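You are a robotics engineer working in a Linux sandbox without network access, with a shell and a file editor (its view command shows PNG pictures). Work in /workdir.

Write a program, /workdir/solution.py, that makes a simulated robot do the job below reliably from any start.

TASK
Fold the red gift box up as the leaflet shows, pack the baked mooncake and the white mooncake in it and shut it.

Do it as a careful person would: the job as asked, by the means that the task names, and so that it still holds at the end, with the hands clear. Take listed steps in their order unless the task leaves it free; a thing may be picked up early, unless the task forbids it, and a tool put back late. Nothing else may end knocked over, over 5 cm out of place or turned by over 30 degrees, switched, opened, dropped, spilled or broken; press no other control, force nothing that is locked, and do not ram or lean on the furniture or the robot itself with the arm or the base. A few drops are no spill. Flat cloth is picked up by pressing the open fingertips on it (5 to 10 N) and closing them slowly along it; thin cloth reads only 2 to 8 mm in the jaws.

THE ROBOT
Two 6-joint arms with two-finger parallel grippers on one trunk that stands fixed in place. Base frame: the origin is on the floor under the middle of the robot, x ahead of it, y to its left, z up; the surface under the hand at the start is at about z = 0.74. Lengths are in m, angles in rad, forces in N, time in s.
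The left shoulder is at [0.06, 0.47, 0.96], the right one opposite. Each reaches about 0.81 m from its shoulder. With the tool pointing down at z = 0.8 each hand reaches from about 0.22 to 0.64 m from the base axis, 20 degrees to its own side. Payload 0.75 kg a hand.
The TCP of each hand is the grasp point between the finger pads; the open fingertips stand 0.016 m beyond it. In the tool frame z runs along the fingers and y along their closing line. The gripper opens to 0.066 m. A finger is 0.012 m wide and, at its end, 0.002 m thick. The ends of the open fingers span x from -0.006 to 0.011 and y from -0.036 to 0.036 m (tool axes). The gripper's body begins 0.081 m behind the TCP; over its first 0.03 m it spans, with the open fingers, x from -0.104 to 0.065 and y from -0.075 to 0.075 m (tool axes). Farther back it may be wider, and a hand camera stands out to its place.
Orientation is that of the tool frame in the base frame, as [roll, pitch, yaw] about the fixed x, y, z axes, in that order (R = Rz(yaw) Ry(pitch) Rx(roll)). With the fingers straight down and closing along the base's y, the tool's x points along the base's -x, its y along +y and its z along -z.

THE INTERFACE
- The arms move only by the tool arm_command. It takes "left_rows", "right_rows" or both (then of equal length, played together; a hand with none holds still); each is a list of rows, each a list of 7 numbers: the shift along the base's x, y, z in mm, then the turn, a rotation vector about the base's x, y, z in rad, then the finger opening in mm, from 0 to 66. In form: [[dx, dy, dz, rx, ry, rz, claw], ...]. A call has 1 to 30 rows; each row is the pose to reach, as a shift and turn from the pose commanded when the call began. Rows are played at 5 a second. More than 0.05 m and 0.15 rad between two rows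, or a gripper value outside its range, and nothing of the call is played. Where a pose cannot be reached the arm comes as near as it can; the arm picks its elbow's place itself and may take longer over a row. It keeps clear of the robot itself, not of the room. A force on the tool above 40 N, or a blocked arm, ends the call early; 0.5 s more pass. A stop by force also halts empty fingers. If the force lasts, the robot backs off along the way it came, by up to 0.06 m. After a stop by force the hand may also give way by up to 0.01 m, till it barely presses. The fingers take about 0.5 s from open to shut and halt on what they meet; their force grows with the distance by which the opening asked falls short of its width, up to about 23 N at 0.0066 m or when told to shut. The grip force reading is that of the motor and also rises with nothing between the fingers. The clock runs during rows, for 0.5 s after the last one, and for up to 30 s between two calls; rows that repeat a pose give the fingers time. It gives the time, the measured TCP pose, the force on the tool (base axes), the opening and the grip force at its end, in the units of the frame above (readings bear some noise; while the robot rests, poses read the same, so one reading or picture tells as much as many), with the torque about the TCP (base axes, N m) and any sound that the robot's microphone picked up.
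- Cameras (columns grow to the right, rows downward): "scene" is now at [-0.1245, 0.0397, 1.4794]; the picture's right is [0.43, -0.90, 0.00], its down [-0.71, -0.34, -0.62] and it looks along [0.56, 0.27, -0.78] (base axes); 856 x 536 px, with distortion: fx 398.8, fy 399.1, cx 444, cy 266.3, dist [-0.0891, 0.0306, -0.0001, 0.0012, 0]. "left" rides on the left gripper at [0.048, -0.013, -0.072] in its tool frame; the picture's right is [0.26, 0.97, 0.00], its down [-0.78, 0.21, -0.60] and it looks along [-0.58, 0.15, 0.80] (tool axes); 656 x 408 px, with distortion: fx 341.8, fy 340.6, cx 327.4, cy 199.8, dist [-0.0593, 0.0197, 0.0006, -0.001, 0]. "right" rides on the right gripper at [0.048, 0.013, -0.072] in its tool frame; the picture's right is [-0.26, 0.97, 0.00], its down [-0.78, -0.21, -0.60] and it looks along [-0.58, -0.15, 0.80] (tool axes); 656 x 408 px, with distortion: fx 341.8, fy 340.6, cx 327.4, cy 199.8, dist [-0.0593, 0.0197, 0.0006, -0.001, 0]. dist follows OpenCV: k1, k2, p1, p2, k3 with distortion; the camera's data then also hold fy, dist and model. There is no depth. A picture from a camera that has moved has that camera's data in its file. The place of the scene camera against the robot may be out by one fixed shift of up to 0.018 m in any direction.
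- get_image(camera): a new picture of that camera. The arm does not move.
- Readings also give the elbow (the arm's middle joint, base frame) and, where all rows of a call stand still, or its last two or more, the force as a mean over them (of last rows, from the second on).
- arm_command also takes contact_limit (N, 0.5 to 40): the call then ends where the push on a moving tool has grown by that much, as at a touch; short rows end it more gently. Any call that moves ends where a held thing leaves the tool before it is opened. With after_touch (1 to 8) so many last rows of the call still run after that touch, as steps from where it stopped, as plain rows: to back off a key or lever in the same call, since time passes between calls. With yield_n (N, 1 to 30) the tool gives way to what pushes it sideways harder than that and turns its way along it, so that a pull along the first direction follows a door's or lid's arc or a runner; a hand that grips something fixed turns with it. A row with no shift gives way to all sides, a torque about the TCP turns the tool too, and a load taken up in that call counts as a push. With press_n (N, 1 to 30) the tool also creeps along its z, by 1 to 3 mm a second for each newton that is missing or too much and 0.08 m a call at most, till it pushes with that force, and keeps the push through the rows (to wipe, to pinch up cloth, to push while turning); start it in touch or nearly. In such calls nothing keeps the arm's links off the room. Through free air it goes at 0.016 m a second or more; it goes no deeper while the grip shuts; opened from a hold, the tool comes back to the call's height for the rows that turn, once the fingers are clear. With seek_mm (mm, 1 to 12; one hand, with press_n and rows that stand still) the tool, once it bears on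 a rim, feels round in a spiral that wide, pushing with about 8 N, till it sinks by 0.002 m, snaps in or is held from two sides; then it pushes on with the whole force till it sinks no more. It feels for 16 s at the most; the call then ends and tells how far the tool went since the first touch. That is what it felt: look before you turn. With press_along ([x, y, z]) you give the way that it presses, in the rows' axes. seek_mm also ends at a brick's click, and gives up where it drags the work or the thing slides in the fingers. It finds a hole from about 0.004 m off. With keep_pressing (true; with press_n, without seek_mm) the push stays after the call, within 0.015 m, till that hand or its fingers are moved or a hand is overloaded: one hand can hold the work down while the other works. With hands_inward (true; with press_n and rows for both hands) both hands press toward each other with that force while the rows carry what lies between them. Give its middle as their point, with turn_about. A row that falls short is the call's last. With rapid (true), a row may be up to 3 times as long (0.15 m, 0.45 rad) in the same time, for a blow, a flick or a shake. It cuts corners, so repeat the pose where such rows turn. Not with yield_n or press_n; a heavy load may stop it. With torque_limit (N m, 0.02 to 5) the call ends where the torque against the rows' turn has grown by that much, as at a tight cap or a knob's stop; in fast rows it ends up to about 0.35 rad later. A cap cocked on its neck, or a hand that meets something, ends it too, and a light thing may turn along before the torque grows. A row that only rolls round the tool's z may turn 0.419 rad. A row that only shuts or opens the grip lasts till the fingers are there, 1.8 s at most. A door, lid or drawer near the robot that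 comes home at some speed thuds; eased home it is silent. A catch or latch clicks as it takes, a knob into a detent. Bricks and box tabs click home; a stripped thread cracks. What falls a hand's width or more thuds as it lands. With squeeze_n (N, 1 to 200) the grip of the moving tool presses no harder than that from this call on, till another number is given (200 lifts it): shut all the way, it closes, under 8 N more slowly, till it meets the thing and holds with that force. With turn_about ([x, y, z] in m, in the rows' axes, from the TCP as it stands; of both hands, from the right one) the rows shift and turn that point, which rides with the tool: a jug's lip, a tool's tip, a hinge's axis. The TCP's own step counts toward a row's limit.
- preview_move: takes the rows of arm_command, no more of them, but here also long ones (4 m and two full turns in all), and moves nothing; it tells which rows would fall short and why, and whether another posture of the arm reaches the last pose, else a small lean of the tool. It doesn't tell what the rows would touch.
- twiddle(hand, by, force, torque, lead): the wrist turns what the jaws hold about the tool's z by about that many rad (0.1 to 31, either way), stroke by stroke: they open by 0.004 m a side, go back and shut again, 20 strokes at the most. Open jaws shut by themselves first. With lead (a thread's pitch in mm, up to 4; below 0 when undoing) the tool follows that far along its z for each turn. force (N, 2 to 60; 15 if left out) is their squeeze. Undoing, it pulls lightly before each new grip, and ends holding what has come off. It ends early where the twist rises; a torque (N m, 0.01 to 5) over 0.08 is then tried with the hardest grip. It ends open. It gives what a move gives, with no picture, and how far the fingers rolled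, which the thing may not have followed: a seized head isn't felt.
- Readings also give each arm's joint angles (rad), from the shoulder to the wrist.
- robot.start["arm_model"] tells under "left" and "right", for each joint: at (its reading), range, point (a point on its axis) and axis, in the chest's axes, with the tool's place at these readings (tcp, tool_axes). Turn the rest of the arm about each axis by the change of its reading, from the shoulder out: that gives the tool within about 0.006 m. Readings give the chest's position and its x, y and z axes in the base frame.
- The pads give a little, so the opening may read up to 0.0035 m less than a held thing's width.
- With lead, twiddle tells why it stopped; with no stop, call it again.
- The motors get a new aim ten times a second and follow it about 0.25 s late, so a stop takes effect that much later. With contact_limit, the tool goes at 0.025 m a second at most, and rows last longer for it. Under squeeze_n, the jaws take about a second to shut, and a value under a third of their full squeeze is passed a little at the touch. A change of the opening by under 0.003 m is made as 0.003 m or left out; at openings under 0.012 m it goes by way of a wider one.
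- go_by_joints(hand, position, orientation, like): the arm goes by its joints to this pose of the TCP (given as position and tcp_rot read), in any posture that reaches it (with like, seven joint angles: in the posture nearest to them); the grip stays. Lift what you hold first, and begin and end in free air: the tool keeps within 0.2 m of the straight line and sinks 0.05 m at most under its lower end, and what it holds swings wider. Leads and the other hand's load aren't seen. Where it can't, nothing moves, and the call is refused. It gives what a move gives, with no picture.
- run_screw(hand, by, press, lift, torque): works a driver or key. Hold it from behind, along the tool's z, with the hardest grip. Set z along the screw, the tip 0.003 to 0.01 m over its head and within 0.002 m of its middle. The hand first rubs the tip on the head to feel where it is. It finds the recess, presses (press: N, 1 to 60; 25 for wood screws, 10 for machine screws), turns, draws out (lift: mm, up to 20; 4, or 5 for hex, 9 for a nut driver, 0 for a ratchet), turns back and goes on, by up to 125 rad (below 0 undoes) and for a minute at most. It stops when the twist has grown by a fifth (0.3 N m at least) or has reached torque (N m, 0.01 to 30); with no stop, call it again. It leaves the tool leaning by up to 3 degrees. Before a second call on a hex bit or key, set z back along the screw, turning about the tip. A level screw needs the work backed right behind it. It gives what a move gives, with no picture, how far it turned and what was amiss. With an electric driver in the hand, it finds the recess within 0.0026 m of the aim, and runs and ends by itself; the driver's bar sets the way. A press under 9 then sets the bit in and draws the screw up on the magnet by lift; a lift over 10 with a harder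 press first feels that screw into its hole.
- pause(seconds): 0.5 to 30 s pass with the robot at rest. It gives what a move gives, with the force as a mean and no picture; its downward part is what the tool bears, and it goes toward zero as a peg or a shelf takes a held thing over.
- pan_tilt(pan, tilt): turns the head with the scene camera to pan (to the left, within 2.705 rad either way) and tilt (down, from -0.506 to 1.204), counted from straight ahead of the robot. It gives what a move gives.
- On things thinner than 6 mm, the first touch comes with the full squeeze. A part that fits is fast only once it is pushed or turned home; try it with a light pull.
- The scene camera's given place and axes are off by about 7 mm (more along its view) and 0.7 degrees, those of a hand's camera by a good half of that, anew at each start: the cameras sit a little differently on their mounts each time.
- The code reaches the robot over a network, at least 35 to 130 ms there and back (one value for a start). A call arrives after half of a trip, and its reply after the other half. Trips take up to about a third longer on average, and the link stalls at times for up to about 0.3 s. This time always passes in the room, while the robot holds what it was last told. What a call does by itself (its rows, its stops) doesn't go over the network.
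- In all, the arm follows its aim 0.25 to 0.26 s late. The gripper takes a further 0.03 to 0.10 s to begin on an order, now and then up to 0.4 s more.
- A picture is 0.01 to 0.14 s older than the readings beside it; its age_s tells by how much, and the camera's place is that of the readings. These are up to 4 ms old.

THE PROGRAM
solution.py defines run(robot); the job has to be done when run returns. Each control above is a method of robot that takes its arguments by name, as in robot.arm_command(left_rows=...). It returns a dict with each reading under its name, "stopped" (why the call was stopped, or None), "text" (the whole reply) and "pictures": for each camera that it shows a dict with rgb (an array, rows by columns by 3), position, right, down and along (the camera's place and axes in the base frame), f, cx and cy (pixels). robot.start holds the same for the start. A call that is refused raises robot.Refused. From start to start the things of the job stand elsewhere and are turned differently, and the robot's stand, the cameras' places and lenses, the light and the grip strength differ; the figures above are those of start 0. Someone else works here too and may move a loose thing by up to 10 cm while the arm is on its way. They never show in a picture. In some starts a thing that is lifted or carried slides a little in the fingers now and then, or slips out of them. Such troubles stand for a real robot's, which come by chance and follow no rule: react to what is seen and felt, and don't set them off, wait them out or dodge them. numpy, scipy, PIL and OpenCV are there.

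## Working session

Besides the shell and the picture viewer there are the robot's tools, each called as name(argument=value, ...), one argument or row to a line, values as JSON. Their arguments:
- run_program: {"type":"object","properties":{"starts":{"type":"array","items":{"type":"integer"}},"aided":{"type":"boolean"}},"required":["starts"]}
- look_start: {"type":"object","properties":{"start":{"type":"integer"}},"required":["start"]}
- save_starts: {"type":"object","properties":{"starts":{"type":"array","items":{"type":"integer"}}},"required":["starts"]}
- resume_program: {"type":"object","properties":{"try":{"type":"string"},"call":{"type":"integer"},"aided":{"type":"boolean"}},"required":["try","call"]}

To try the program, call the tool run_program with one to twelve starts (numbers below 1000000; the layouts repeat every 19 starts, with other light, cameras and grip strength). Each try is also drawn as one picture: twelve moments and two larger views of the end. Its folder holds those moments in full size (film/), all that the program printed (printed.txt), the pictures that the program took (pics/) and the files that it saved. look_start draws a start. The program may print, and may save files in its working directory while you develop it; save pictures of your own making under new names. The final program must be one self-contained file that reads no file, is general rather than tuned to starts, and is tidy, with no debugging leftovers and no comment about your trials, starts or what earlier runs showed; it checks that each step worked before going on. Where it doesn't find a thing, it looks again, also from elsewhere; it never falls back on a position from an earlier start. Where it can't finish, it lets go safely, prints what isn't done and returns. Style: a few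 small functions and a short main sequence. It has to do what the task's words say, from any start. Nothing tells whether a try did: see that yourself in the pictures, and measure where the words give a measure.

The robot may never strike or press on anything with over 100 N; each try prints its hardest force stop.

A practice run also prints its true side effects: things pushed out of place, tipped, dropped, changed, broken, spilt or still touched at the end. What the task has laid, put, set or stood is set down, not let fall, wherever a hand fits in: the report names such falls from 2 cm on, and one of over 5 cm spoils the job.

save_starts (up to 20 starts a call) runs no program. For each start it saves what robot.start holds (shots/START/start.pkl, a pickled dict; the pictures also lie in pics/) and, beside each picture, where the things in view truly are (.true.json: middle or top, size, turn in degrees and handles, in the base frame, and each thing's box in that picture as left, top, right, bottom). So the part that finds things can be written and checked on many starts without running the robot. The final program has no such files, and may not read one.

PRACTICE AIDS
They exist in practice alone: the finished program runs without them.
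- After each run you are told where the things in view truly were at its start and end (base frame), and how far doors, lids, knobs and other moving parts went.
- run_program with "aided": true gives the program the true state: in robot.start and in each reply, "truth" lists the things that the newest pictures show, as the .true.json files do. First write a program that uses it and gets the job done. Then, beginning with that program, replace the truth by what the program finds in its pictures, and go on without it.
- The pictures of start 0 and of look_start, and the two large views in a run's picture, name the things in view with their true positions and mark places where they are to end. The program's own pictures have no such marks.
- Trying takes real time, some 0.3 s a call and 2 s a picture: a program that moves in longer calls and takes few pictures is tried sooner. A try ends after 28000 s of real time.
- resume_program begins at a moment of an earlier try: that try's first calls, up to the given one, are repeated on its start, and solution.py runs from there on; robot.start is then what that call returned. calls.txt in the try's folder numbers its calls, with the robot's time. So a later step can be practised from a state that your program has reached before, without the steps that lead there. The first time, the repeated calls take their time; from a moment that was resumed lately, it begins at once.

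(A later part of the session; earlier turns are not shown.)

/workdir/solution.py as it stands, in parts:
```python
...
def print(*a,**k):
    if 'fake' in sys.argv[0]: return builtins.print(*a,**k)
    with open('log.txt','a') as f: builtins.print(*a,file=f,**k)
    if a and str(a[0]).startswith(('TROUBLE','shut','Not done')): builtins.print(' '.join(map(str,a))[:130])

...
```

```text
truly, parts that move: red gift box left front ear turns from 90 (shut) to 0 (open) degrees: -0 at the start, -75.1 to 164.2 on the way, 89.6 at the end; red gift box left side turns from 90 (shut) to 0 (open) degrees: -0 at the start, -0 to 160 on the way, 91.2 at the end; red gift box right front ear turns from 90 (shut) to 0 (open) degrees: -0 at the start, -74.9 to 166.5 on the way, 89.6 at the end; red gift box front wall turns from 90 (shut) to 0 (open) degrees: -0 at the start, -0.3 to 90.5 on the way, 89.5 at the end; red gift box wall top turns from 90 (shut) to 0 (open) degrees: -0 at the start, -0.1 to 97.6 on the way, 85.8 at the end; red gift box right side turns from 90 (shut) to 0 (open) degrees: -0 at the start, -0 to 159.9 on the way, 90.4 at the end; red gift box inner wall turns from 90 (shut) to 0 (open) degrees: -0 at the start, -1.4 to 109.1 on the way, 93.4 at the end; red gift box left back ear turns from 90 (shut) to 0 (open) degrees: 0 at the start, -75.1 to 162.8 on the way, 89.5 at the end
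TROUBLE lift_edge ('wing-',) the left arm stopped short: stopped in row 2 (left hand): the force on the tool passed its limit at 4
shut back=90 flap=84 lid=90 | back=87.6 lid=93.3 flap=86.4 wing+=95.8 wing-=92.3 bear+=89.5 bear-=89.5 front=89.5 tab [-44.09, 1.0

start 101: the program ran to its end; ended at 1539 s after 730 calls; force stops 0; side effects: none; picture: runs/117_start101/film.png
truly, at the start (base frame, m): red gift box middle [0.396, 0.261, 0.741], turned 78.0 degrees; baked mooncake middle [0.351, 0.107, 0.755], turned -108.0 degrees; red gift box inside top [0.394, 0.261, 0.743], turned 78.0 degrees; white mooncake middle [0.43, -0.065, 0.755], turned 90.0 degrees; red gift box left back ear middle [0.299, 0.172, 0.741], turned to 0.0 degrees (shut 90.0, open 0.0); red gift box left side middle [0.374, 0.156, 0.741], turned to -0.0 degrees (shut 90.0, open 0.0); red gift box left lid wing middle [0.228, 0.199, 0.741], turned to 0.0 degrees (shut 90.0, open 0.0); red gift box left front ear middle [0.45, 0.14, 0.741], turned to -0.0 degrees (shut 90.0, open 0.0); red gift box right back ear middle [0.342, 0.381, 0.741], turned to 0.0 degrees (shut 90.0, open 0.0); red gift box right side middle [0.417, 0.366, 0.741], turned to -0.0 degrees (shut 90.0, open 0.0); red gift box right lid wing middle [0.266, 0.384, 0.741], turned to 0.0 degrees (shut 90.0, open 0.0); red gift box right front ear middle [0.493, 0.35, 0.741], turned to -0.0 degrees (shut 90.0, open 0.0); red gift box back wall middle [0.32, 0.277, 0.741], turned to -0.0 degrees (shut 90.0, open 0.0); red gift box lid middle [0.249, 0.291, 0.741], turned to -0.0 degrees (shut 90.0, open 0.0); red gift box front wall middle [0.471, 0.245, 0.741], turned to -0.0 degrees (shut 90.0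, open 0.0); red gift box wall top middle [0.5, 0.24, 0.741], turned to -0.0 degrees (shut 90.0, open 0.0)
truly, at the end (base frame, m): red gift box middle [0.4, -0.078, 0.741], turned 1.0 degrees; red gift box wall top middle [0.401, -0.127, 0.793], turned to 81.4 degrees (shut 90.0, open 0.0); red gift box front wall middle [0.401, -0.13, 0.767], turned to 89.5 degrees (shut 90.0, open 0.0); red gift box inner wall middle [0.401, -0.123, 0.768], turned to 97.7 degrees (shut 90.0, open 0.0); red gift box lid flap middle [0.4, -0.119, 0.77], turned to 86.5 degrees (shut 90.0, open 0.0); red gift box left side middle [0.318, -0.08, 0.767], turned to 90.4 degrees (shut 90.0, open 0.0); red gift box left lid wing middle [0.323, -0.075, 0.774], turned to 91.8 degrees (shut 90.0, open 0.0); red gift box lid middle [0.4, -0.071, 0.792], turned to 93.2 degrees (shut 90.0, open 0.0); red gift box left back ear middle [0.346, -0.031, 0.767], turned to 89.6 degrees (shut 90.0, open 0.0); red gift box right lid wing middle [0.475, -0.072, 0.774], turned to 96.6 degrees (shut 90.0, open 0.0); red gift box back wall middle [0.399, -0.026, 0.767], turned to 87.6 degrees (shut 90.0, open 0.0); red gift box right side middle [0.481, -0.077, 0.767], turned to 90.4 degrees (shut 90.0, open 0.0); red gift box right back ear middle [0.452, -0.029, 0.767], turned to 89.5 degrees (shut 90.0, open 0.0); altar set leaflet middle [0.641, -0.08, 0.873], turned 90.0 degrees
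truly, parts that move: red gift box left back ear turns from 90 (shut) to 0 (open) degrees: 0 at the start, -72.2 to 164 on the way, 89.6 at the end; red gift box left side turns from 90 (shut) to 0 (open) degrees: -0 at the start, -0 to 159 on the way, 90.4 at the end; red gift box left lid wing turns from 90 (shut) to 0 (open) degrees: 0 at the start, 0 to 162.3 on the way, 91.8 at the end; red gift box left front ear turns from 90 (shut) to 0 (open) degrees: -0 at the start, -72.2 to 167.8 on the way, 89.6 at the end; red gift box right back ear turns from 90 (shut) to 0 (open) degrees: 0 at the start, -64.5 to 166.4 on the way, 89.5 at the end; red gift box right side turns from 90 (shut) to 0 (open) degrees: -0 at the start, -0 to 158.3 on the way, 90.4 at the end; red gift box right lid wing turns from 90 (shut) to 0 (open) degrees: 0 at the start, 0 to 172 on the way, 96.6 at the end; red gift box right front ear turns from 90 (shut) to 0 (open) degrees: -0 at the start, -69.9 to 168.1 on the way, 89.6 at the end
TROUBLE pack_cake ('baked',) the cake has slipped from the fingers | back=45 inner=98 top=81 box [398. -77. 741.] 0 t0
shut back=90 flap=84 lid=91 | back=87.6 lid=93.2 flap=86.5 wing+=96.6 wing-=91.8 bear+=89.5 front=89.5 tab [-44.06, 1.54]
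```

```bash
cd /workdir; sed -n '/^== 12/,/^== 13/p' runs/117_start100/log.txt | cut -c1-220 | head -80; cat dev/final.sh; cat dev/mk.sh
```

```text
== 12 lift_edge wing- t=1222 cpu 261 wall 1604
  plan  | l cost 0.23 tilt 12 az -100 cam 90
look 118 l n 109 share 0.68 mis 0.00 step [-2.3 -0.7 -0.6] [ 0.  -0.1 -0.1] wing+=6
     0 l tip [-119.7  164.4    2.2] err [-5.2 -0.2  0.1] gap 55 F [-8.9 -0.8 31.7] | wing+=7 box [392. 155. 742.] -1 t0
     38 l tip [-103.8  163.8   20. ] err [-1.8 -0.8 -4.4] gap 42 F [-4.3  0.4 14. ] | wing+=7 box [392. 155. 742.] -1 t0
   prise wing- 54.6 41.6 wing+=7 box [392. 155. 742.] -1 t0
   STOP left stopped in row 2 (left hand): the force on the tool passed its limit at 40 N (the readings [array([310.7, 311.8, 770.1]), array([ 285.6, -275.8,  933.3])]
TROUBLE lift_edge ('wing-',) the left arm stopped short: stopped in row 2 (left hand): the force on the tool passed its limit at 40 N (the readings are from after the stop); the commanded pose is now the measured one | w
   arrive left [ 5.1 -1.2  4.2] [ 0.1  0.8 -0.5] True
cake True 0.98 0.39
cake False 0.90 0.37
survey 1.19 [385.  155.   -0.1] wing+=6 {'baked': array([ 324.9, -199.4,  740. ]), 'white': array([ 420.4, -195.7,  740. ])}
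  plan  | l cost 0.21 tilt 12 az -100 cam 90
     0 l tip [-119.6  163.6    0.2] err [-1.  -0.9 -1.3] gap 63 F [-2.  -1.1 19.3] | wing+=7 box [396. 154. 742.] -1 t0
     38 l tip [-110.8  163.6   26.2] err [-1.1 -0.9 -1.5] gap 58 F [-5.7  1.5 18.4] | wing+=7 wing-=39 box [396. 154. 742.] -1 t0
   prise wing- 63.3 58.1 wing+=7 wing-=39 box [396. 154. 742.] -1 t0
   prised wing+=7 wing-=17 | wing+=7 wing-=15 box [396. 154. 742.] -2 t0
== 13 lift_edge flap t=1284 cpu 271 wall 1663
#!/bin/bash
# the final build: no debugging lines
cd /workdir/dev; cat head.txt geom.py box.py vis.py find.py arm.py world.py steps.py cakes.py main.py | grep -v '#D$' > ../solution.py
#!/bin/bash
# mk.sh ['python line'] : the dev build, with that line appended
cd /workdir/dev; (cat geom.py box.py vis.py find.py arm.py world.py steps.py cakes.py main.py show.py dbg.py; echo "$1") > ../solution.py
```

```bash
cd /workdir/dev; grep -n "^def \|^class " steps.py; sed -n '/^def prise/,/^def crease/p' steps.py | head -150
```

```text
20:def bearing(vector):
24:def raised(T, height):
28:def Move(arm, path, penalty=0.0, **details):
32:def holds(world, spots, tilts=(15, 30, 40, 47)):
43:def pair(world, moves, spare, holders, bends, what):
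61:def hold(world, move, force=15):
69:def skim(world, move, force, pace):
82:def placed(places, points):
89:def crowding(world, places):
97:def berths(world, wish):
105:def haul(world, goal):
133:def drag(world, goal):
152:def swung(places, pivot, turn):
159:def shoves(world, place, spot, pivot, turn):
175:def shove(world, move, spot, pivot, turn):
185:def turn_box(world, wish, askew):
213:def slide(world, y):
233:def station(world, y, plan):
258:def best(world, moves, obstacles, what):
265:def on_flap(hinge, length, how, angle, gap=66, bite=0.0):
274:def arc(hinge, length, how, start, end):
285:def sweeps(world, name, length, alongs, end):
296:def slope(world, name, length):
305:def pinch(hinge, length, how, angle, slack):
316:def prise(world, name, length, alongs):
348:def sweep(world, name, length, alongs, spots, y, end):
380:def lift_edge(world, name):
389:def crease(world, name):
401:def straddle(hinge, axis, finger, angle, inside, clear):
418:def round_corner(world, name, how, start, end, inside):
429:def turn_ear(world, arm, name, how, end, inside):
445:def fold_ear(world, name):
478:def roll_over(world, how, upright, end):
502:def pinch_wall(world, arm, R):
525:def lock_front(world):
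563:def lid_angles(world, total):
569:def touching(world, name, angles, R, spot, finger=0, gap=0):
577:def with_wall_hold(world, moves, what):
585:def push_lid(world, move, holder):
601:def wing_grips(world):
610:def lift_lid(world):
627:def lid_pushes(world):
635:def stand_back(world):
647:def raise_back(world):
660:def astride_lid(world, how, total, reach=1.0):
669:def tuck_flap(world, move, helper, R, bend):
704:def lid_closers(world):
716:def lower_lid(world):
741:def stays_shut(world, arm):
757:def lid_is_down(world):
761:def shut_lid(world):
def prise(world, name, length, alongs):
    """Pin the card with one finger, nip the edge of a flat flap with the other and tip it up, so that it stays ajar."""
    def plan():
        moves = [Move(arm, [pinch(world.hinge(name), length, how, angle, 3) for angle in (0, 38)], abs(how[0]) / 100, how=how)
                 for arm, how in product(world.arms, product(range(-36, 37, 12), (1, -1), alongs))]
        return [best(world, moves, world.obstacles(family([name])), 'lift the ' + name)]

    def at(angle, slack):
        return pinch(world.hinge(name), length, move.how, angle, slack)[0]

    move, = station(world, ONE_HAND_Y, plan)
    arm, press = move.arm, -30 * Z
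    world.park(arm.other)
    world.travel(arm, raised(at(0, 3), 40), 66)
    world.inspect(arm)
    arm.go(raised(at(0, 3), 4), pace=15)
    arm.settle()
    world.handled = [name]
    arm.follow([(at(0, 3),), (at(0, 3), 66, press)], 8)
    arm.follow([(at(0, -1), 42, press)] * 2, 13, squeeze_n=8 if name in ('top', 'flap') else 6.5)
    g0=arm.opening  #D
    rep(world,arm,'     0',move.how[1])  #D
    arm.follow([(at(angle, -1), 42, press) for angle in (3, 7, 12, 20, 29, 38, 38)], 8)
    rep(world,arm,'     38',move.how[1])  #D
    print('   prise',name,'%.1f %.1f'%(g0,arm.opening),tstr(arm.reply))  #D
    arm.follow([(at(38, 6), 66, press / 6), (at(38, 6), 66), (raised(at(34, 6), 10),), (raised(at(20, 6), 45),)], 15)
    world.expect(name, 14, 5)
    world.loosen(6, 2)
    world.inspect(arm, name)
    print('   prised',astr(world.angles),'|',tstr(arm.reply))  #D


def sweep(world, name, length, alongs, spots, y, end):
    """Push a lifted flap over to this angle, hold it there a while and let it come back; the other hand holds the box."""
    move, holder = station(world, y, lambda: pair(world, sweeps(world, name, length, alongs, end), family([name]),
                                                  holds(world, spots), [{name: end * i / 5} for i in (2, 3, 4, 5)], 'fold the ' + name))
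    arm, out, rest = move.arm, world.hinge(name)[:3, 0], 0.58 * end
    ears = family([name])[1:] * name.startswith('side')
    world.park(arm)
    hold(world, holder, 18)
    world.travel(arm, frame(p=15 * out + 45 * Z) @ move.path[0][0], 66)
    world.check(arm)
    print('   before',astr(world.angles),'|',tstr(arm.reply))  #D
    path = arc(world.hinge(name), length, move.how, slope(world, name, length), end)
    arm.follow([(frame(p=12 * out + 20 * Z) @ path[0][0], 66), (frame(p=5 * out + 3 * Z) @ path[0][0],)], 20)
    arm.settle()
    world.handled = [name, *ears]
    arm.follow([(frame(p=4 * out) @ path[0][0],), path[0][:2], *path], 6, squeeze_n=200)
    rep(world, arm, ' end', move.how[1])  #D
    arm.insist(world.hinge(name)[:3, :3] @ rot(-Y, end) @ Z, np.interp(end, (90, 150), (6, 30)))
    rep(world, arm, ' end', move.how[1]); print(arm.push)  #D
    world.robot.pause(seconds=3)
    back = arc(world.hinge(name), length, move.how, rest - 8, end)[::-1]
    arm.follow([(frame(p=out * 12 * i / len(back)) @ T, gap) for i, (T, gap, _) in enumerate(back)], 15)
    arm.rise(50, 66)
    holder.arm.rise(40)
    for ear in ears:
        world.expect(ear, -30, 8)
    world.expect(name, rest, 8)
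    world.loosen(2, 1)
    world.inspect(arm, name, *ears)
    print(name,'seen',astr(world.angles),'|',tstr(arm.reply))  #D


def lift_edge(world, name):
    length, alongs = FLAPS[name.strip('+-')][:2]
    for _ in range(5):
        if np.radians(slope(world, name, length)) * length > 5:
            return
        prise(world, name, length, alongs[:3])
    raise Trouble(f'the edge of the {name} does not lift')


def crease(world, name):
```

```bash
cd /workdir; for d in runs/117_start*; do echo $d; grep -A4 '^== 1[123] ' $d/log.txt | grep -E '^ +0 ' | cut -c1-90; done
```

```text
runs/117_start100
     0 l tip [118.5 165.4   0.3] err [ 0.7  0.9 -1.3] gap 62 F [ 8.4 -2.1 12.6] |  box [39
     0 l tip [-119.7  164.4    2.2] err [-5.2 -0.2  0.1] gap 55 F [-8.9 -0.8 31.7] | wing+
     0 l tip [-39.8 240.2   0. ] err [ 0.2  2.3 -1.5] gap 64 F [-3.9  3.6 21.3] | wing+=7 
runs/117_start101
     0 l tip [-120.4  165.     0.4] err [-1.3  0.4 -1.3] gap 64 F [-5.2  2.3 20.9] | inner
     0 l tip [-39.  238.9   0.2] err [ 1.1  1.6 -1.4] gap 63 F [-3.8  1.1 20.3] | inner=98
runs/117_start90
     0 l tip [-120.   166.     0.4] err [-1.7  1.4 -1.2] gap 62 F [-4.8  3.6 21.3] | wing+
     0 l tip [-39.  237.5  -0.2] err [ 1.1  0.7 -1.7] gap 62 F [-3.   1.8 19.4] | wing+=14
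runs/117_start91
     0 l tip [-119.9  163.6    1.8] err [-0.3 -0.9  0.2] gap 65 F [-5.3  1.8 25.1] | inner
     0 l tip [-40.1 238.1   0.1] err [-0.1  1.2 -1.5] gap 62 F [-3.7  3.5 21.6] | inner=99
runs/117_start92
     0 l tip [-120.3  165.1    0.3] err [-0.6  0.8 -1.2] gap 65 F [-5.5  2.5 21.2] | wing+
     0 l tip [-40.6 238.1   0.4] err [-0.5  1.3 -1.2] gap 62 F [-2.4  2.7 18.8] | wing+=14
runs/117_start93
     0 l tip [-119.9  164.5    1. ] err [-1.3 -0.  -0.7] gap 63 F [-6.3  2.6 20.5] | wing+
     0 l tip [-41.1 238.2   0.7] err [-1.   1.1 -0.9] gap 63 F [-6.   3.9 22.1] | wing+=11
runs/117_start94
     0 l tip [118.8 166.   -0.1] err [-0.2  1.5 -1.7] gap 64 F [ 9.3 -3.2 12. ] |  box [40
     0 l tip [-120.   163.5   -0.5] err [-0.7 -1.1 -2. ] gap 65 F [-3.6  0.9 17.6] | wing+
     0 l tip [-41.  238.8  -0.3] err [-0.9  1.9 -1.9] gap 62 F [-1.9  2.7 18.1] | wing+=14
runs/117_start95
     0 l tip [-120.9  164.3   -0.1] err [-1.6 -0.2 -1.6] gap 65 F [-5.4  0.5 22.3] | wing+
     0 l tip [-41.5 238.9  -0.2] err [-1.3  2.2 -1.8] gap 62 F [-3.8  2.4 19. ] | wing+=13
runs/117_start96
     0 l tip [-120.6  165.7    1.1] err [-1.2  1.  -1. ] gap 64 F [-8.6  2.8 21.3] | wing+
     0 l tip [-39.3 238.8   0.2] err [ 0.8  1.3 -1.4] gap 64 F [-3.8  3.3 18.4] | wing+=12
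runs/117_start97
     0 l tip [-121.2  164.4    0.2] err [-3.3 -0.2 -1.6] gap 62 F [-7.4  2.3 22.3] | wing+
     0 l tip [-39.6 238.2   0.2] err [ 0.5  1.3 -1.2] gap 62 F [ 1.8  3.  18.7] | wing+=8 
runs/117_start98
     0 l tip [120. 164.   0.] err [ 1.5 -0.5 -1.6] gap 63 F [ 9.6 -1.7 13.2] |  box [404. 
     0 l tip [-120.6  164.2    0.5] err [-1.1 -0.4 -1.3] gap 65 F [-8.2  2.8 21.7] | wing+
     0 l tip [-40.5 237.8  -0.2] err [-0.6  0.9 -1.8] gap 62 F [-5.7  2.7 21.4] | wing+=16
runs/117_start99
     0 l tip [-120.1  163.5    0.8] err [-0.9 -1.1 -0.7] gap 65 F [-6.2  0.3 19.8] | wing+
     0 l tip [-40.9 238.9   0.7] err [-1.   1.  -0.8] gap 64 F [-5.9  4.3 23.5] | wing+=15
```

```bash
cd /workdir; dev/final.sh; python3 -c "import solution"; wc solution.py; grep -nE '#D|print\(|INJECT|tstr|astr\(|truth|rep\(|open\(|pickle|FAULT' solution.py; python3 -m pyflakes solution.py 2>&1 | head; sed -n 1,420p solution.py
```

```text
 1950 12956 98213 solution.py
1947:            print(f'Not done ({trouble}):', ', '.join(' '.join([step.__name__, *names]) for step, *names in STEPS[i:]))
python3.13: No module named pyflakes
"""Fold the red gift box from its flat blank, pack both mooncakes in it and shut it."""
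import re
from contextlib import contextmanager, suppress
from itertools import product
from types import SimpleNamespace

import cv2
import numpy as np
import scipy.linalg
from scipy.spatial import cKDTree
from scipy.spatial.transform import Rotation

X, Y, Z = np.eye(3)
TABLE = 740.0                      # all lengths are in mm


def unit(v):
    v = np.asarray(v, float)
    return v / np.linalg.norm(v)


def rot(axis, degrees):
    return cv2.Rodrigues(unit(axis) * np.radians(degrees))[0]


def rotvec(R):
    return Rotation.from_matrix(R).as_rotvec()


def frame(R=np.eye(3), p=(0, 0, 0)):
    T = np.eye(4)
    T[:3, :3], T[:3, 3] = R, p
    return T


def about(point, R):
    return frame(R, point - R @ point)


def nudge(point, step):
    """A shift step[:3] with a turn step[3:] about the point."""
    return frame(p=step[:3]) @ about(point, cv2.Rodrigues(np.array(step[3:], float))[0])


def apply(T, points):
    return np.asarray(points, float) @ T[:3, :3].T + T[:3, 3]


inv = np.linalg.inv

# ---------------------------------------------------------------- the box
# Box frame: origin on the table under the middle of the bottom, y toward the lid.
CARD = 2.9


def mirrored(half):
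    return half + [(-x, y) for x, y in reversed(half)]


def make_panels():
    """name: (parent, point on the hinge, direction away from the hinge, outline), lying flat."""
    panels = {
        'bottom': (None, (0, 0), (0, 1), mirrored([(81.5, -51.6), (81.5, 51.6)])),
        'front': ('bottom', (0, -51.6), (0, -1), mirrored([(82.7, -102.8), (82.7, -56), (81, -51.6)])),
        'top': ('front', (0, -102.8), (0, -1), mirrored([(78.5, -109.6), (78.5, -102.8)])),
        'inner': ('top', (0, -109.6), (0, -1), mirrored(
            [(27.5, -157.8), (30, -160.8), (60, -160.8), (62.5, -157.8), (76.2, -157.8), (78.5, -109.6)])),
        'back': ('bottom', (0, 51.6), (0, 1), mirrored([(80.9, 51.6), (80.9, 102.6)])),
        'lid': ('back', (0, 102.6), (0, 1), mirrored([(76.9, 102.6), (76.9, 195.6)])),
        'flap': ('lid', (0, 195.6), (0, 1), mirrored([(71.5, 195.6), (60, 237.7)])),
    }
    for s, mark in ((1, '+'), (-1, '-')):
        for name, parent, hinge, away, outline in (
                ('side', 'bottom', (81.5, 0), (1, 0), [(81.5, -48.2), (132, -48.2), (132, 48.2), (81.5, 48.2)]),
                ('fear', 'side' + mark, (106, -48.2), (0, -1),
                 [(84.3, -48.2), (84.3, -107.3), (120, -107.3), (130.2, -87), (130.2, -48.2)]),
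                ('bear', 'side' + mark, (106, 48.2), (0, 1),
                 [(130.2, 48.2), (130.2, 87), (119.5, 106.4), (84, 106.4), (84, 48.2)]),
                ('wing', 'lid', (76.9, 164.5), (1, 0),
                 [(76.9, 108.5), (84, 109.5), (92, 115), (101, 124), (108, 135), (119, 157), (119, 172), (76.9, 189.5)])):
            panels[name + mark] = (parent, (s * hinge[0], hinge[1]), (s * away[0], away[1]),
                                   [(s * x, y) for x, y in outline][::s])
    return panels


PANELS = make_panels()
SLOTS = [[(s * x, y) for x, y in ((26, -47.2), (26, -42.3), (63, -42.3), (63, -47.2))][::s] for s in (1, -1)]


def fold(angles):
    """The frame of each panel in the box frame, at these hinge angles."""
    frames = {}
    for name, (parent, hinge, away, _) in PANELS.items():
        turn = rot(np.cross((*away, 0), Z), angles.get(name, 0))
        frames[name] = frames.get(parent, np.eye(4)) @ about(np.array((*hinge, CARD / 2)), turn)
    return frames


def family(names):
    """These panels and all that hang on them."""
    names = list(names)
    for name, (parent, *_) in PANELS.items():
        names += [name] * (parent in names)
    return names


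def make_outline():
    """Points along all edges: panel, place, outward normal, and the crease on which each lies."""
    rows = []
    for name, (_, _, _, outline) in PANELS.items():
        for loop in [outline] + (SLOTS if name == 'bottom' else []):
            for a, b in zip(np.array(loop), np.roll(loop, -1, 0)):
                count = int(np.linalg.norm(b - a) / 3)
                normal = np.cross((*unit(b - a), 0), Z) if count else None
                for point in np.linspace(a, b, count + 2)[1:-1]:
                    crease = [n for n, (parent, hinge, away, _) in PANELS.items() if parent and name in (n, parent)
                              and abs(np.dot(point - hinge, away)) < 0.1]
                    rows.append((name, (*point, CARD / 2), normal, crease[0] if crease else ''))
    return [np.array(column) for column in zip(*rows)]


def make_chart():
    """Which panel covers each square millimetre of the flat blank."""
    chart = np.full((500, 500), -1, np.int32)
    for i, (_, _, _, outline) in enumerate(PANELS.values()):
        cv2.fillPoly(chart, [np.int32(np.round(outline)) + 250], i)
    return chart


OUTLINE, CHART = make_outline(), make_chart()


def hidden(points, eye, frames):
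    """Which of these points (box frame) lie behind a panel."""
    behind = np.zeros(len(points), bool)
    for i, T in enumerate(frames.values()):
        p, e = apply(inv(T), points) - Z * CARD / 2, apply(inv(T), eye) - Z * CARD / 2
        share = p[:, 2] / (p[:, 2] - e[2] + 1e-9)
        hit = np.clip(p + share[:, None] * (e - p) + 250.5, 0, 499).astype(int)
        behind |= (share > 0) & (share < 1) & (abs(p[:, 2]) > 0.2) & (CHART[hit[:, 1], hit[:, 0]] == i)
    return behind


def visible_edges(eye, angles):
    """The edge points seen from the eye: their panels, places and normals in the panels' own frames."""
    names, points, normals, creases = OUTLINE
    frames, points = fold(angles), points.copy()
    keep = np.array([not c or angles.get(c, 0) > 40 for c in creases]) & (names != 'top')
    keep &= (names != creases) | ~np.isin(names, ('wing+', 'wing-', 'flap'))
    for name, T in frames.items():
        sight = apply(inv(T), eye) - points[names == name]
        points[names == name, 2] += CARD / 2 * np.sign(sight[:, 2])
        keep[names == name] &= abs(sight[:, 2]) > 0.12 * np.linalg.norm(sight, axis=1)
    keep &= ~hidden(carry(frames, names, points), eye, frames)
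    return names[keep], points[keep], normals[keep]


def carry(frames, names, points):
    placed = np.empty_like(points)
    for name, T in frames.items():
        placed[names == name] = apply(T, points[names == name])
    return placed

# ---------------------------------------------------------------- pictures
PIVOT = np.array([0, 0, 100.0])            # near the fingertips, in a hand camera's frame


class View:
    """A picture with its camera, and maps of what is red card and what is dark robot."""

    def __init__(self, picture):
        self.pose = frame(np.array([picture[k] for k in ('right', 'down', 'along')]).T,
                          np.array(picture['position']) * 1000)
        self.focal = np.array([picture['f'], picture.get('fy', picture['f'])])
        self.middle = np.array([picture['cx'], picture['cy']])
        self.dist = np.array(picture.get('dist', np.zeros(5)))
        self.rgb = cv2.GaussianBlur(np.float32(picture['rgb']), (0, 0), 0.8)
        self.log = np.log(self.rgb + 8)
        r, g, b = self.log.transpose(2, 0, 1)
        self.red = np.clip((r - g - np.maximum(g - b, 0) - 0.28) / 0.2, 0, 1)
        light = self.rgb.max(2)
        dark = (light < 0.5 * max(np.percentile(light, 97), 150)) & (self.red < 0.3)
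        self.dark = np.float32(cv2.morphologyEx(np.uint8(dark), cv2.MORPH_OPEN, np.ones((7, 7))))
        self.near_dark = cv2.dilate(self.dark, np.ones((7, 7)))

    def mask(self, points):
        """Take no notice of what lies within the outline of these points (base frame)."""
        outline = cv2.convexHull(np.int32(self.project(points)))
        for image in (self.dark, self.near_dark):
            cv2.fillConvexPoly(image, outline, 1)

    def pixels(self, points):
        """Points in the camera's frame to pixels."""
        depth = np.maximum(points[..., 2], 5)
        x, y = np.clip(points[..., 0] / depth, -2, 2), np.clip(points[..., 1] / depth, -2, 2)
        k1, k2, p1, p2, _ = self.dist
        rr = x * x + y * y
        gain = 1 + k1 * rr + k2 * rr * rr
        return self.middle + self.focal * np.stack([x * gain + 2 * p1 * x * y + p2 * (rr + 2 * x * x),
                                                    y * gain + 2 * p2 * x * y + p1 * (rr + 2 * y * y)], -1)

    def project(self, points):
        """Points in the base frame to pixels."""
        return self.pixels(apply(inv(self.pose), points))

    def rays(self, pixels):
        K = np.array([[self.focal[0], 0, self.middle[0]], [0, self.focal[1], self.middle[1]], [0, 0, 1]])
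        flat = cv2.undistortPoints(np.float64(pixels).reshape(-1, 1, 2), K, self.dist)[:, 0]
        return np.c_[flat, np.ones(len(flat))]

    def sample(self, image, pixels):
        return cv2.remap(image, np.float32(pixels), None, cv2.INTER_LINEAR, borderMode=cv2.BORDER_REPLICATE)

    def holds(self, pixels, margin=3):
        return ((pixels > margin) & (pixels < np.array(self.red.shape[::-1]) - margin)).all(-1)

    def card_edges(self, pixels, normals, reach):
        """How strongly red card ends at each whole step along the normals, within the reach."""
        line = pixels[:, None] + np.arange(-reach - 4, reach + 5)[None, :, None] * normals[:, None]
        log, red, dark = (self.sample(image, line) for image in (self.log, self.red, self.dark))
        step = np.linalg.norm(log[:, 5:-3] - log[:, 3:-5], axis=2)
        return step * red[:, 2:-6] * (1 - np.maximum(dark[:, 8:], dark[:, 6:-2])) * self.holds(line[:, 4:-4])


def peaks(strength, floor):
    """For each row the offset of the best peak from the middle, near ones preferred, and whether there is one."""
    reach = strength.shape[1] // 2
    offsets = np.arange(-reach, reach + 1)
    a, b, c = strength[:, :-2], strength[:, 1:-1], strength[:, 2:]
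    worth = np.where((b >= a) & (b > c) & (b > floor), np.minimum(b, 0.5), 0) * (1 - 0.7 * abs(offsets[1:-1]) / reach)
    rows, best = np.arange(len(b)), worth.argmax(1)
    a, b, c = a[rows, best], b[rows, best], c[rows, best]
    return offsets[best + 1] + 0.5 * (a - c) / np.minimum(a - 2 * b + c, -1e-6), worth[rows, best] > 0


def image_edges(view, points, tangents, outward):
    """Pixels and outward image normals of edge points given in the camera's frame."""
    pixels = view.pixels(points)
    normals = (view.pixels(points + tangents) - pixels)[:, ::-1] * (1, -1)
    normals *= np.sign(((view.pixels(points + outward) - pixels) * normals).sum(1))[:, None]
    return pixels, normals / (np.linalg.norm(normals, axis=1)[:, None] + 1e-9)


def box_edges(view, box, angles, skip=(), masked=True):
    """The box's edges as they should appear; box is its frame in the camera's frame."""
    names, points, normals = visible_edges(inv(box)[:3, 3], angles)
    frames = {name: box @ T for name, T in fold(angles).items()}
    placed = carry(frames, names, points)
    pixels, across = image_edges(view, placed, carry(frames, names, points + np.cross(normals, Z)) - placed,
                                 carry(frames, names, points + normals) - placed)
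    keep = view.holds(pixels) & (placed[:, 2] > 20) & ~np.isin(names, skip)
    if masked and keep.any():
        keep[keep] = view.sample(view.near_dark, pixels[keep, None])[:, 0] < 0.5
    return names[keep], points[keep], pixels[keep], across[keep]


def scan_hinges(view, box, angles, names, skip):
    """The angle of this hinge, or those of the front wall's three, that suit the picture best, whatever was expected."""
    def support(guess):
        _, _, pixels, normals = box_edges(view, box, {**angles, **guess}, skip)
        strength = view.card_edges(pixels, normals, 3) * (1 - abs(np.arange(-3, 4)) / 8) if len(pixels) else np.zeros((0, 1))
        return (np.interp(strength.max(1), (0.03, 0.15), (-0.6, 0.6)).sum()) - min(abs(guess[names[0]] - angles[names[0]]) / 8, 4)

    if len(names) > 1:
        guesses = [(front, bent * share, bent * (1 - share)) for front, bent, share
                   in product(np.arange(20., 95, 2), range(0, 186, 5), (0.5, 0.8)) if bent * share < 105]
    else:
        guesses = product(np.arange(-56. if 'ear' in names[0] else -4., 150, 2))
    return max((dict(zip(names, guess)) for guess in guesses), key=support)


def fit_box(view, box, spread, angles, free, reaches, x, skip=()):
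    """Move the box (a frame in the camera's frame) and its free hinges onto the picture's edges.

    spread is the covariance of its shift and turn about the fingertips, free the uncertainty of each
    free hinge. Gives that shift and turn, their covariance, the angles, and the share of edges found."""
    scale = scipy.linalg.block_diag(np.linalg.cholesky(spread), np.diag(list(free.values())))

    def state(x):
        x = scale @ x
        return nudge(PIVOT, x[:6]) @ box, {**angles, **{n: angles.get(n, 0) + d for n, d in zip(free, x[6:])}}

    def project(x):
        T, bends = state(x)
        return view.pixels(apply(T, carry(fold(bends), names, points)))

    for reach in reaches:
        names, points, pixels, normals = box_edges(view, *state(x), skip)
        if len(names) < 10:
            return None
        offset, found = peaks(view.card_edges(pixels, normals, reach), 0.08)
        J = np.stack([((project(x + 0.01 * e) - pixels) * normals).sum(1) / 0.01 for e in np.eye(len(x))], 1)
        step, H = robust_step(J, offset, found, x, max(reach / 6, 0.6), 0.15)
        x += step
    good = found & (abs(offset - J @ step) < 1.5)
    spread = scale @ inv(H) @ scale.T
    return SimpleNamespace(step=(scale @ x)[:6], spread=spread[:6, :6], angles=state(x)[1],
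                           doubt=dict(zip(free, np.sqrt(np.diag(spread)[6:]))),
                           support={n: np.where(found, 1, -2)[names == n].sum() for n in PANELS},
                           count=good.sum(), share=good.mean(), box=state(x)[0])


def find_edges(view, box, spread, angles, doubt, unsure):
    """The best fit from several starts: first without the unsure hinges, which are then sought one by one."""
    wide = np.sqrt(np.trace(spread[:3, :3])) > 6 or any(d > 6 for n, d in doubt.items() if n not in unsure)
    fit = None
    for seed in range(12):
        new = fit_box(view, box, spread, angles, doubt, (40, 40) * int(wide) + (24, 14, 8, 5, 3, 3),
                      np.random.default_rng(seed).normal(size=6 + len(doubt)) * (seed > 0), family(unsure))
        if new and (fit is None or new.count > fit.count):
            fit = new
        if fit and fit.share > 0.8 - 0.03 * seed:
            break
    if fit and unsure:
        angles = dict(fit.angles)
        for i, names in enumerate([unsure] if 'inner' in unsure else product(unsure)):
            angles.update(scan_hinges(view, fit.box, angles, names, family(unsure[i + len(names):])))
        free = {**doubt, **{n: 1 if n == 'inner' else 6 for n in unsure}}
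        start = np.r_[np.linalg.solve(np.linalg.cholesky(spread), fit.step), np.zeros(len(free))]
        fit = fit_box(view, box, spread, angles, free, (8, 5, 3, 3), start)
    return fit


def finger_edges(gap):
    """Points, tangents and outward directions along the outline of both fingertips (tool frame)."""
    rows = []
    for side in (1, -1):
        a, b, a_up, b_up = (np.array([[8.75, 0.4, 16.85], [-1.3, 0, 15.95], [15, 13.55, -14], [-18.5, 4.6, -34]])
                            + Y * gap / 2) * (1, side, 1)
        for start, end, outward in ((a, a_up, X), (b, b_up, -X), (a, b, Z)):
            rows += [(point, unit(end - start), outward) for point in np.linspace(start, end, 14)[2:-2]]
    return [np.array(column) for column in zip(*rows)]


def fit_fingers(view, tool, gap):
    """The tool's frame in the camera's frame, from the outline of the fingertips; None if they don't show."""
    points, tangents, outward = finger_edges(gap)
    sigma, x = np.array([4, 4, 5, 0.004, 0.004, 0.004]), np.zeros(6)

    def state(x):
        return nudge(np.zeros(3), x * sigma) @ tool

    for reach in (45, 45, 30, 15, 8, 4, 3):
        T = state(x)
        pixels, normals = image_edges(view, apply(T, points), tangents @ T[:3, :3].T, outward @ T[:3, :3].T)
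        line = pixels[:, None] + np.arange(-reach - 4, reach + 5)[None, :, None] * normals[:, None]
        light, dark = view.sample(view.rgb.max(2), line), view.sample(view.dark, line)
        offset, found = peaks((light[:, 5:-3] - light[:, 3:-5]) / 200 * dark[:, :-8] * (1 - dark[:, 8:]), 0.08)
        J = np.stack([((view.pixels(apply(state(x + 0.01 * e), points)) - pixels) * normals).sum(1) / 0.01
                      for e in np.eye(6)], 1)
        step = robust_step(J, offset, found, x, max(reach / 5, 0.5))[0]
        x += step
    return state(x) if (found & (abs(offset - J @ step) < 1)).mean() > 0.85 else None


def robust_step(J, offset, found, x, scale, worth=1.0):
    """A least-squares step that shrugs off false matches; x is in units of its own uncertainty."""
    step = np.zeros(len(x))
    for _ in range(8):
        weight = worth * found / (scale ** 2 + (offset - J @ step) ** 2)
        H = J.T @ (J * weight[:, None]) + np.eye(len(x))
        step = np.linalg.solve(H, J.T @ (weight * offset) - x)
    return step, H


def on_table(xs, ys):
    return np.stack(np.meshgrid(xs, ys, [TABLE], indexing='ij'), -1)[:, :, 0]


def redness(view, points):
    """For points in the base frame: 1 where red card shows, -1 where it does not, 0 where nothing can be told."""
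    pixels = view.project(points)
    return (2 * view.sample(view.red, pixels) - 1) * (1 - view.sample(view.near_dark, pixels)) * view.holds(pixels)


def search_box(view, shapes, yaws, near):
    """How well the box, seen as from near there, covers what is red at best; that place (x, y, yaw); in which of the shapes."""
    ground, patch = on_table(np.arange(-100, 1000, 5), np.arange(-600, 850, 5)), on_table(*[np.arange(-280, 281, 5)] * 2)
    red, eye, found = np.float32(redness(view, ground)), view.pose[:3, 3] - (*near, 0), []
    for angles, yaw in product(shapes, yaws):
        to_box = inv(frame(spin(Z, yaw), Z * TABLE))
        shape = np.float32(hidden(apply(to_box, patch.reshape(-1, 3)), apply(to_box, eye), fold(angles)).reshape(patch.shape[:2]))
        match = cv2.matchTemplate(red, 2 * shape - cv2.dilate(shape, np.ones((7, 7))), cv2.TM_CCORR)
        _, area, _, (column, row) = cv2.minMaxLoc(match)
        found.append(SimpleNamespace(area=area, score=area / shape.sum(), place=(*ground[row + 56, column + 56, :2], yaw), angles=angles))
    return max(found, key=lambda fit: fit.area)


def misfit(view, box, angles):
    """The share of the picture that is red where this box (in the camera's frame) is not, or the other way round."""
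    rows, columns = np.mgrid[6:view.red.shape[0]:8, 6:view.red.shape[1]:8].reshape(2, -1)
    rays, eye = view.rays(np.c_[columns, rows]) @ box[:3, :3], inv(box)[:3, 3]
    points = eye + rays * (eye[2] / np.maximum(-rays[:, 2:], 0.1))
    red, near = view.red[rows, columns], np.linalg.norm(points, axis=1) < 260
    return np.mean(np.where(hidden(points, eye, fold(angles)), red < 0.05, near & (red > 0.95)) & (view.near_dark[rows, columns] == 0))


def roundness(view, centres):
    """How well the picture shows the outline of a cake that stands at each of these places, from -1 to 1."""
    out = np.array([rot(Z, angle) @ X for angle in range(0, 360, 12)])
    eye = view.pose[:3, 3]
    foot, top = (eye + (centres[:, None] + radius * out + height * Z - eye)
                 * ((eye[2] - TABLE) / (eye[2] - centres[:, 2] - height))[:, None, None] for radius, height in ((27.5, 1.5), (25.5, 28)))
    rim = np.where(((foot - top) * out).sum(2, keepdims=True) > 0, foot, top)
    across, along = (np.linalg.norm(view.sample(view.log, view.project(rim + step)) - view.sample(view.log, view.project(rim - step)), axis=2)
                     for step in (2 * out, 2 * np.cross(out, Z)))
    return ((across ** 2 - along ** 2) / (across ** 2 + along ** 2 + 0.04 ** 2) * view.holds(view.project(rim))).mean(1)


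def search_cake(view, baked, around, reach, least=0.68):
    """Where the baked or the white cake stands, within this reach of a place; None if it does not show."""
    span = np.arange(-reach, reach + 1, 2.5)
    centres = around + on_table(span, span) - Z * TABLE
    likely = (centres[..., 0] > PLATFORM[0]) & (centres[..., 0] < 660)
    for spot in product((-11, 11), (-11, 11), (CAKE_HEIGHT,)):
        pixels = view.project(centres + spot)
        r, _, b = np.moveaxis(view.sample(view.log, pixels), 2, 0)
        likely &= (view.sample(view.red, pixels) < 0.5) & (r - b > 0.5 if baked else (r - b < 0.4) & (view.sample(view.dark, pixels) < 0.5))
    centres = centres[likely]
    if not len(centres):
```

```bash
cd /workdir; cat > /tmp/chk.py <<'E'
import symtable, builtins, sys, ast
src=open('/workdir/solution.py').read()
top=symtable.symtable(src,'s','exec')
defined={s.get_name() for s in top.get_symbols() if s.is_assigned() or s.is_imported() or s.is_namespace()}
used=set()
def walk(t):
    for s in t.get_symbols():
        if s.is_global() and s.is_referenced() or (t is top and s.is_referenced()):
            used.add(s.get_name())
            if s.get_name() not in defined and not hasattr(builtins,s.get_name()): print('UNDEFINED',t.get_name(),s.get_name())
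        if t.get_type()=='function' and s.is_local() and s.is_assigned() and not s.is_referenced() and not s.is_parameter() and s.get_name()!='_':
            if not any(s.get_name() in [x.get_name() for x in c.get_symbols()] for c in t.get_children()): print('unused local',t.get_name(),s.get_name())
    for c in t.get_children(): walk(c)
walk(top)
print('unused globals',defined-used)
tree=ast.parse(src)
attrs={n.attr for n in ast.walk(tree) if isinstance(n,ast.Attribute) and isinstance(n.ctx,ast.Load)}
for c in [n for n in tree.body if isinstance(n,ast.ClassDef)]:
    for f in c.body:
        if isinstance(f,ast.FunctionDef) and f.name not in attrs and not f.name.startswith('__'): print('unused method',c.name,f.name)
st={n.attr for n in ast.walk(tree) if isinstance(n,ast.Attribute) and isinstance(n.ctx,ast.Store)}
print('stored never read',st-attrs)
E
python3 /tmp/chk.py; sed -n '1800,1950p' solution.py; cp solution.py final_118.py; cp -r dev dev_bak_118
```

```text
unused local fit_box project
unused local finger_edges outward
unused local bend_elbow axes
unused local call count
unused local viewpoints target
unused local viewpoints aside
unused local cost y
unused local rank tree
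unused local travel lifted
unused local skim touch
unused local shoves more
unused local shoves roll
unused local straddle tip
unused local with_wall_hold point
unused local wing_grips R
unused local lid_pushes totals
unused local lid_pushes flip
unused local lid_closers pushes
unused local cake_views aside
unused local clear_table slots
unused local clear_table others
unused local clear_table card
unused globals {'run'}
stored never read set()
            arm.follow([(aloft(arm.aim),), (aloft(start),), (start,)], 8)
        raise
    finally:
        arm.laden = False


def carry_cake(world, name, goals, hows, room, lift):
    """Take a cake with a light grip, lift it at least so high and set it down at one of these places,
    opening the fingers to leave so much room; gives where it stands."""
    find_cake(world, name)
    move = reach_for_cake(world, name, goals, hows, room)
    arm, cake = move.arm, world.cakes.pop(name)
    start, end, obstacles = grip(cake, *move.how), grip(move.goal, *move.how), world.obstacles()
    distances = np.linalg.norm(np.linspace(cake, move.goal, 30)[:, None, :2] - obstacles[:, :2], axis=2)
    passed = distances.min(0) < np.minimum(distances[[0, -1]].min(0) - 2, 42)
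    height = np.clip(obstacles[passed, 2].max(initial=TABLE) - TABLE + 12, lift, 67)
    arm.follow([(raised(start, 18),), (start,)], 8)
    arm.follow([(start, 0)], 40, squeeze_n=4)
    arm.follow([(start, 0)] * 5, 40)
    if arm.reply[arm.side + '_gripper_force'] < 3.6:
        arm.follow([(start, 0)] * 3, 40, squeeze_n=5.2)
    if not 45 < arm.opening < 58:
        raise Trouble(f'the {name} cake is not in the fingers')
    convey(arm, start, end, TABLE + height)
    arm.follow([(end, room)] * 4, 40, squeeze_n=200)
    arm.rise(55)
    return look_at_cake(world, arm, name, end, move.goal)


def clear_table(world, slack):
    """Stand the cakes aside, so that the blank can be moved about; a far one is handed on from arm to arm."""
    hows, slots = list(product(range(0, 360, 20), (0, 15, -15, 30, -30))), max(world.edge + 55, 335) + np.array([0, 95])
    for name in sorted(set(CAKES) - set(world.packed), key=lambda name: world.cakes.get(name, Y)[1]) * 2:
        if world.cakes.get(name, Y)[1] > ASIDE_Y + slack:
            others = np.array([cake for other, cake in world.cakes.items() if other != name] + [(0, 0, 0)])
            card = apply(world.box(), world.card()[1])
            goals = [np.array([x, y, TABLE]) for y in (ASIDE_Y, -20) for x in slots[0] + 19 * np.arange(-4, 11) if x > world.edge + 50]
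            goals = [(goal, abs(goal[0] - slots).min() / 60 if goal[1] == ASIDE_Y else 3) for goal in goals
                     if np.linalg.norm((card - goal)[:, :2], axis=1).min() > 55 and np.linalg.norm(others - goal, axis=1).min() > 74]
            world.cakes[name] = carry_cake(world, name, goals, hows, 62, 12)


def pack_cake(world, name):
    """Set a cake down in the box, beside the other one; one that has fallen in is taken up and set down anew."""
    def in_box():
        return apply(inv(world.box()), find_cake(world, name))[:2]

    def in_place():
        x, y = in_box()
        return 16 < abs(x) < 47 and -11 < y < 22

    inside = within_walls(in_box())
    if inside:
        world.cakes[name] = look_at_cake(world, world.right, name, None, apply(world.box(), (*in_box(), CARD)))
    else:
        slide(world, LID_Y)
    world.inspect(world.right)
    spots = [-np.sign(x) * np.clip(61 - abs(x), 31, 45) for x, _, _ in world.packed.values()] or (31, -31)
    headings = np.degrees(world.place[2]) + np.array([40, -40, 140, -140] + [58, -58, 122, -122] * int(inside))
    for _ in range(3):
        if world.mishaps < 4 or not in_place():
            world.cakes[name] = carry_cake(world, name, [(apply(world.box(), (x, 2.5, CARD)), 0) for x in spots],
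                                           list(product(headings, (0, 8, -8))), 59, 36)
        if in_place():
            world.packed[name] = np.r_[in_box(), CARD]
            del world.cakes[name]
            return
    raise Trouble(f'the {name} cake is not in its place')


# ---------------------------------------------------------------- the job
def find_edge(world, heading, spots, ground):
    """Look for an edge of the table with the right hand, from over one of these spots."""
    for spot in spots:
        world.travel(world.right, frame(lean(0, 0, heading), (*spot, TABLE + 200)), 66)
        view = world.right.view()
        if (point := table_edge(view, ground)) is not None:
            return point
    raise Trouble("cannot make out the table's edge")


def get_bearings(world):
    """Find the box and the cakes, learn the arms' errors from the blank, and find the table's near right corner."""
    world.forget()
    for arm in world.arms:
        arm.bend_elbow()
        arm.anchor(REST[arm.side])
    world.survey(world.calibrate)
    world.calibrate(world.right)
    world.edge, _, _ = find_edge(world, 180, product((280, 320, 245), [-200]), on_table(np.arange(140, 400, 2), np.arange(-200, 60, 4)))
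    _, right, _ = find_edge(world, 10, product([world.edge + 90], (-210, -290, -150)),
                            on_table(world.edge + np.arange(30, 130, 3), np.arange(-560, -170, 2)).swapaxes(0, 1))
    world.alley = right + np.array(ALLEY)


def lay_out(world):
    clear_table(world, 15)
    slide(world, TWO_HANDS_Y)
    for arm in world.arms[::-1]:
        world.calibrate(arm)


def let_go(world):
    """Take both hands off whatever they touch, and up."""
    for arm in world.arms:
        arm.halted()
        arm.gap = arm.opening
        with suppress(Trouble, world.robot.Refused):
            arm.go(gap=min(arm.opening + 8, 66) if arm.opening > 1.5 else 0, squeeze_n=200)
        with suppress(Trouble, world.robot.Refused):
            arm.go(raised(arm.aim, max(TABLE + 170 - arm.aim[2, 3], 0)), pace=12)


def recover(world):
    """After a mishap: find everything anew, and measure the hinges that may have moved."""
    for arm in world.arms:
        world.park(arm)
        arm.anchor(arm.aim)
    world.survey(lambda arm: world.inspect(arm, *world.handled or ['bottom']))
    if world.angles['back'] < 25:
        clear_table(world, 35)


def attempt(world, step, *names):
    for world.mishaps in range(len(OTHER_PLACES)):
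        try:
            if world.mishaps and step is not get_bearings:
                recover(world)
            return step(world, *names)
        except (Trouble, world.robot.Refused, ValueError) as trouble:
            let_go(world)
            reason = str(trouble)
    raise Trouble(reason)


STEPS = [(get_bearings,), (lay_out,), (lift_edge, 'top'), (crease, 'side+'), (crease, 'side-'),
         (fold_ear, 'fear+'), (fold_ear, 'bear+'), (fold_ear, 'fear-'), (fold_ear, 'bear-'), (crease, 'front'), (lock_front,),
         (lift_edge, 'wing+'), (lift_edge, 'wing-'), (lift_edge, 'flap'), (crease, 'wing+'), (crease, 'wing-'), (crease, 'flap'),
         (raise_back,), (pack_cake, 'baked'), (pack_cake, 'white'), (shut_lid,)]


def run(robot):
    world = World(robot)
    for i, (step, *names) in enumerate(STEPS):
        try:
            attempt(world, step, *names)
        except Trouble as trouble:
            print(f'Not done ({trouble}):', ', '.join(' '.join([step.__name__, *names]) for step, *names in STEPS[i:]))
            return
    for arm in world.arms:
        world.park(arm)
```

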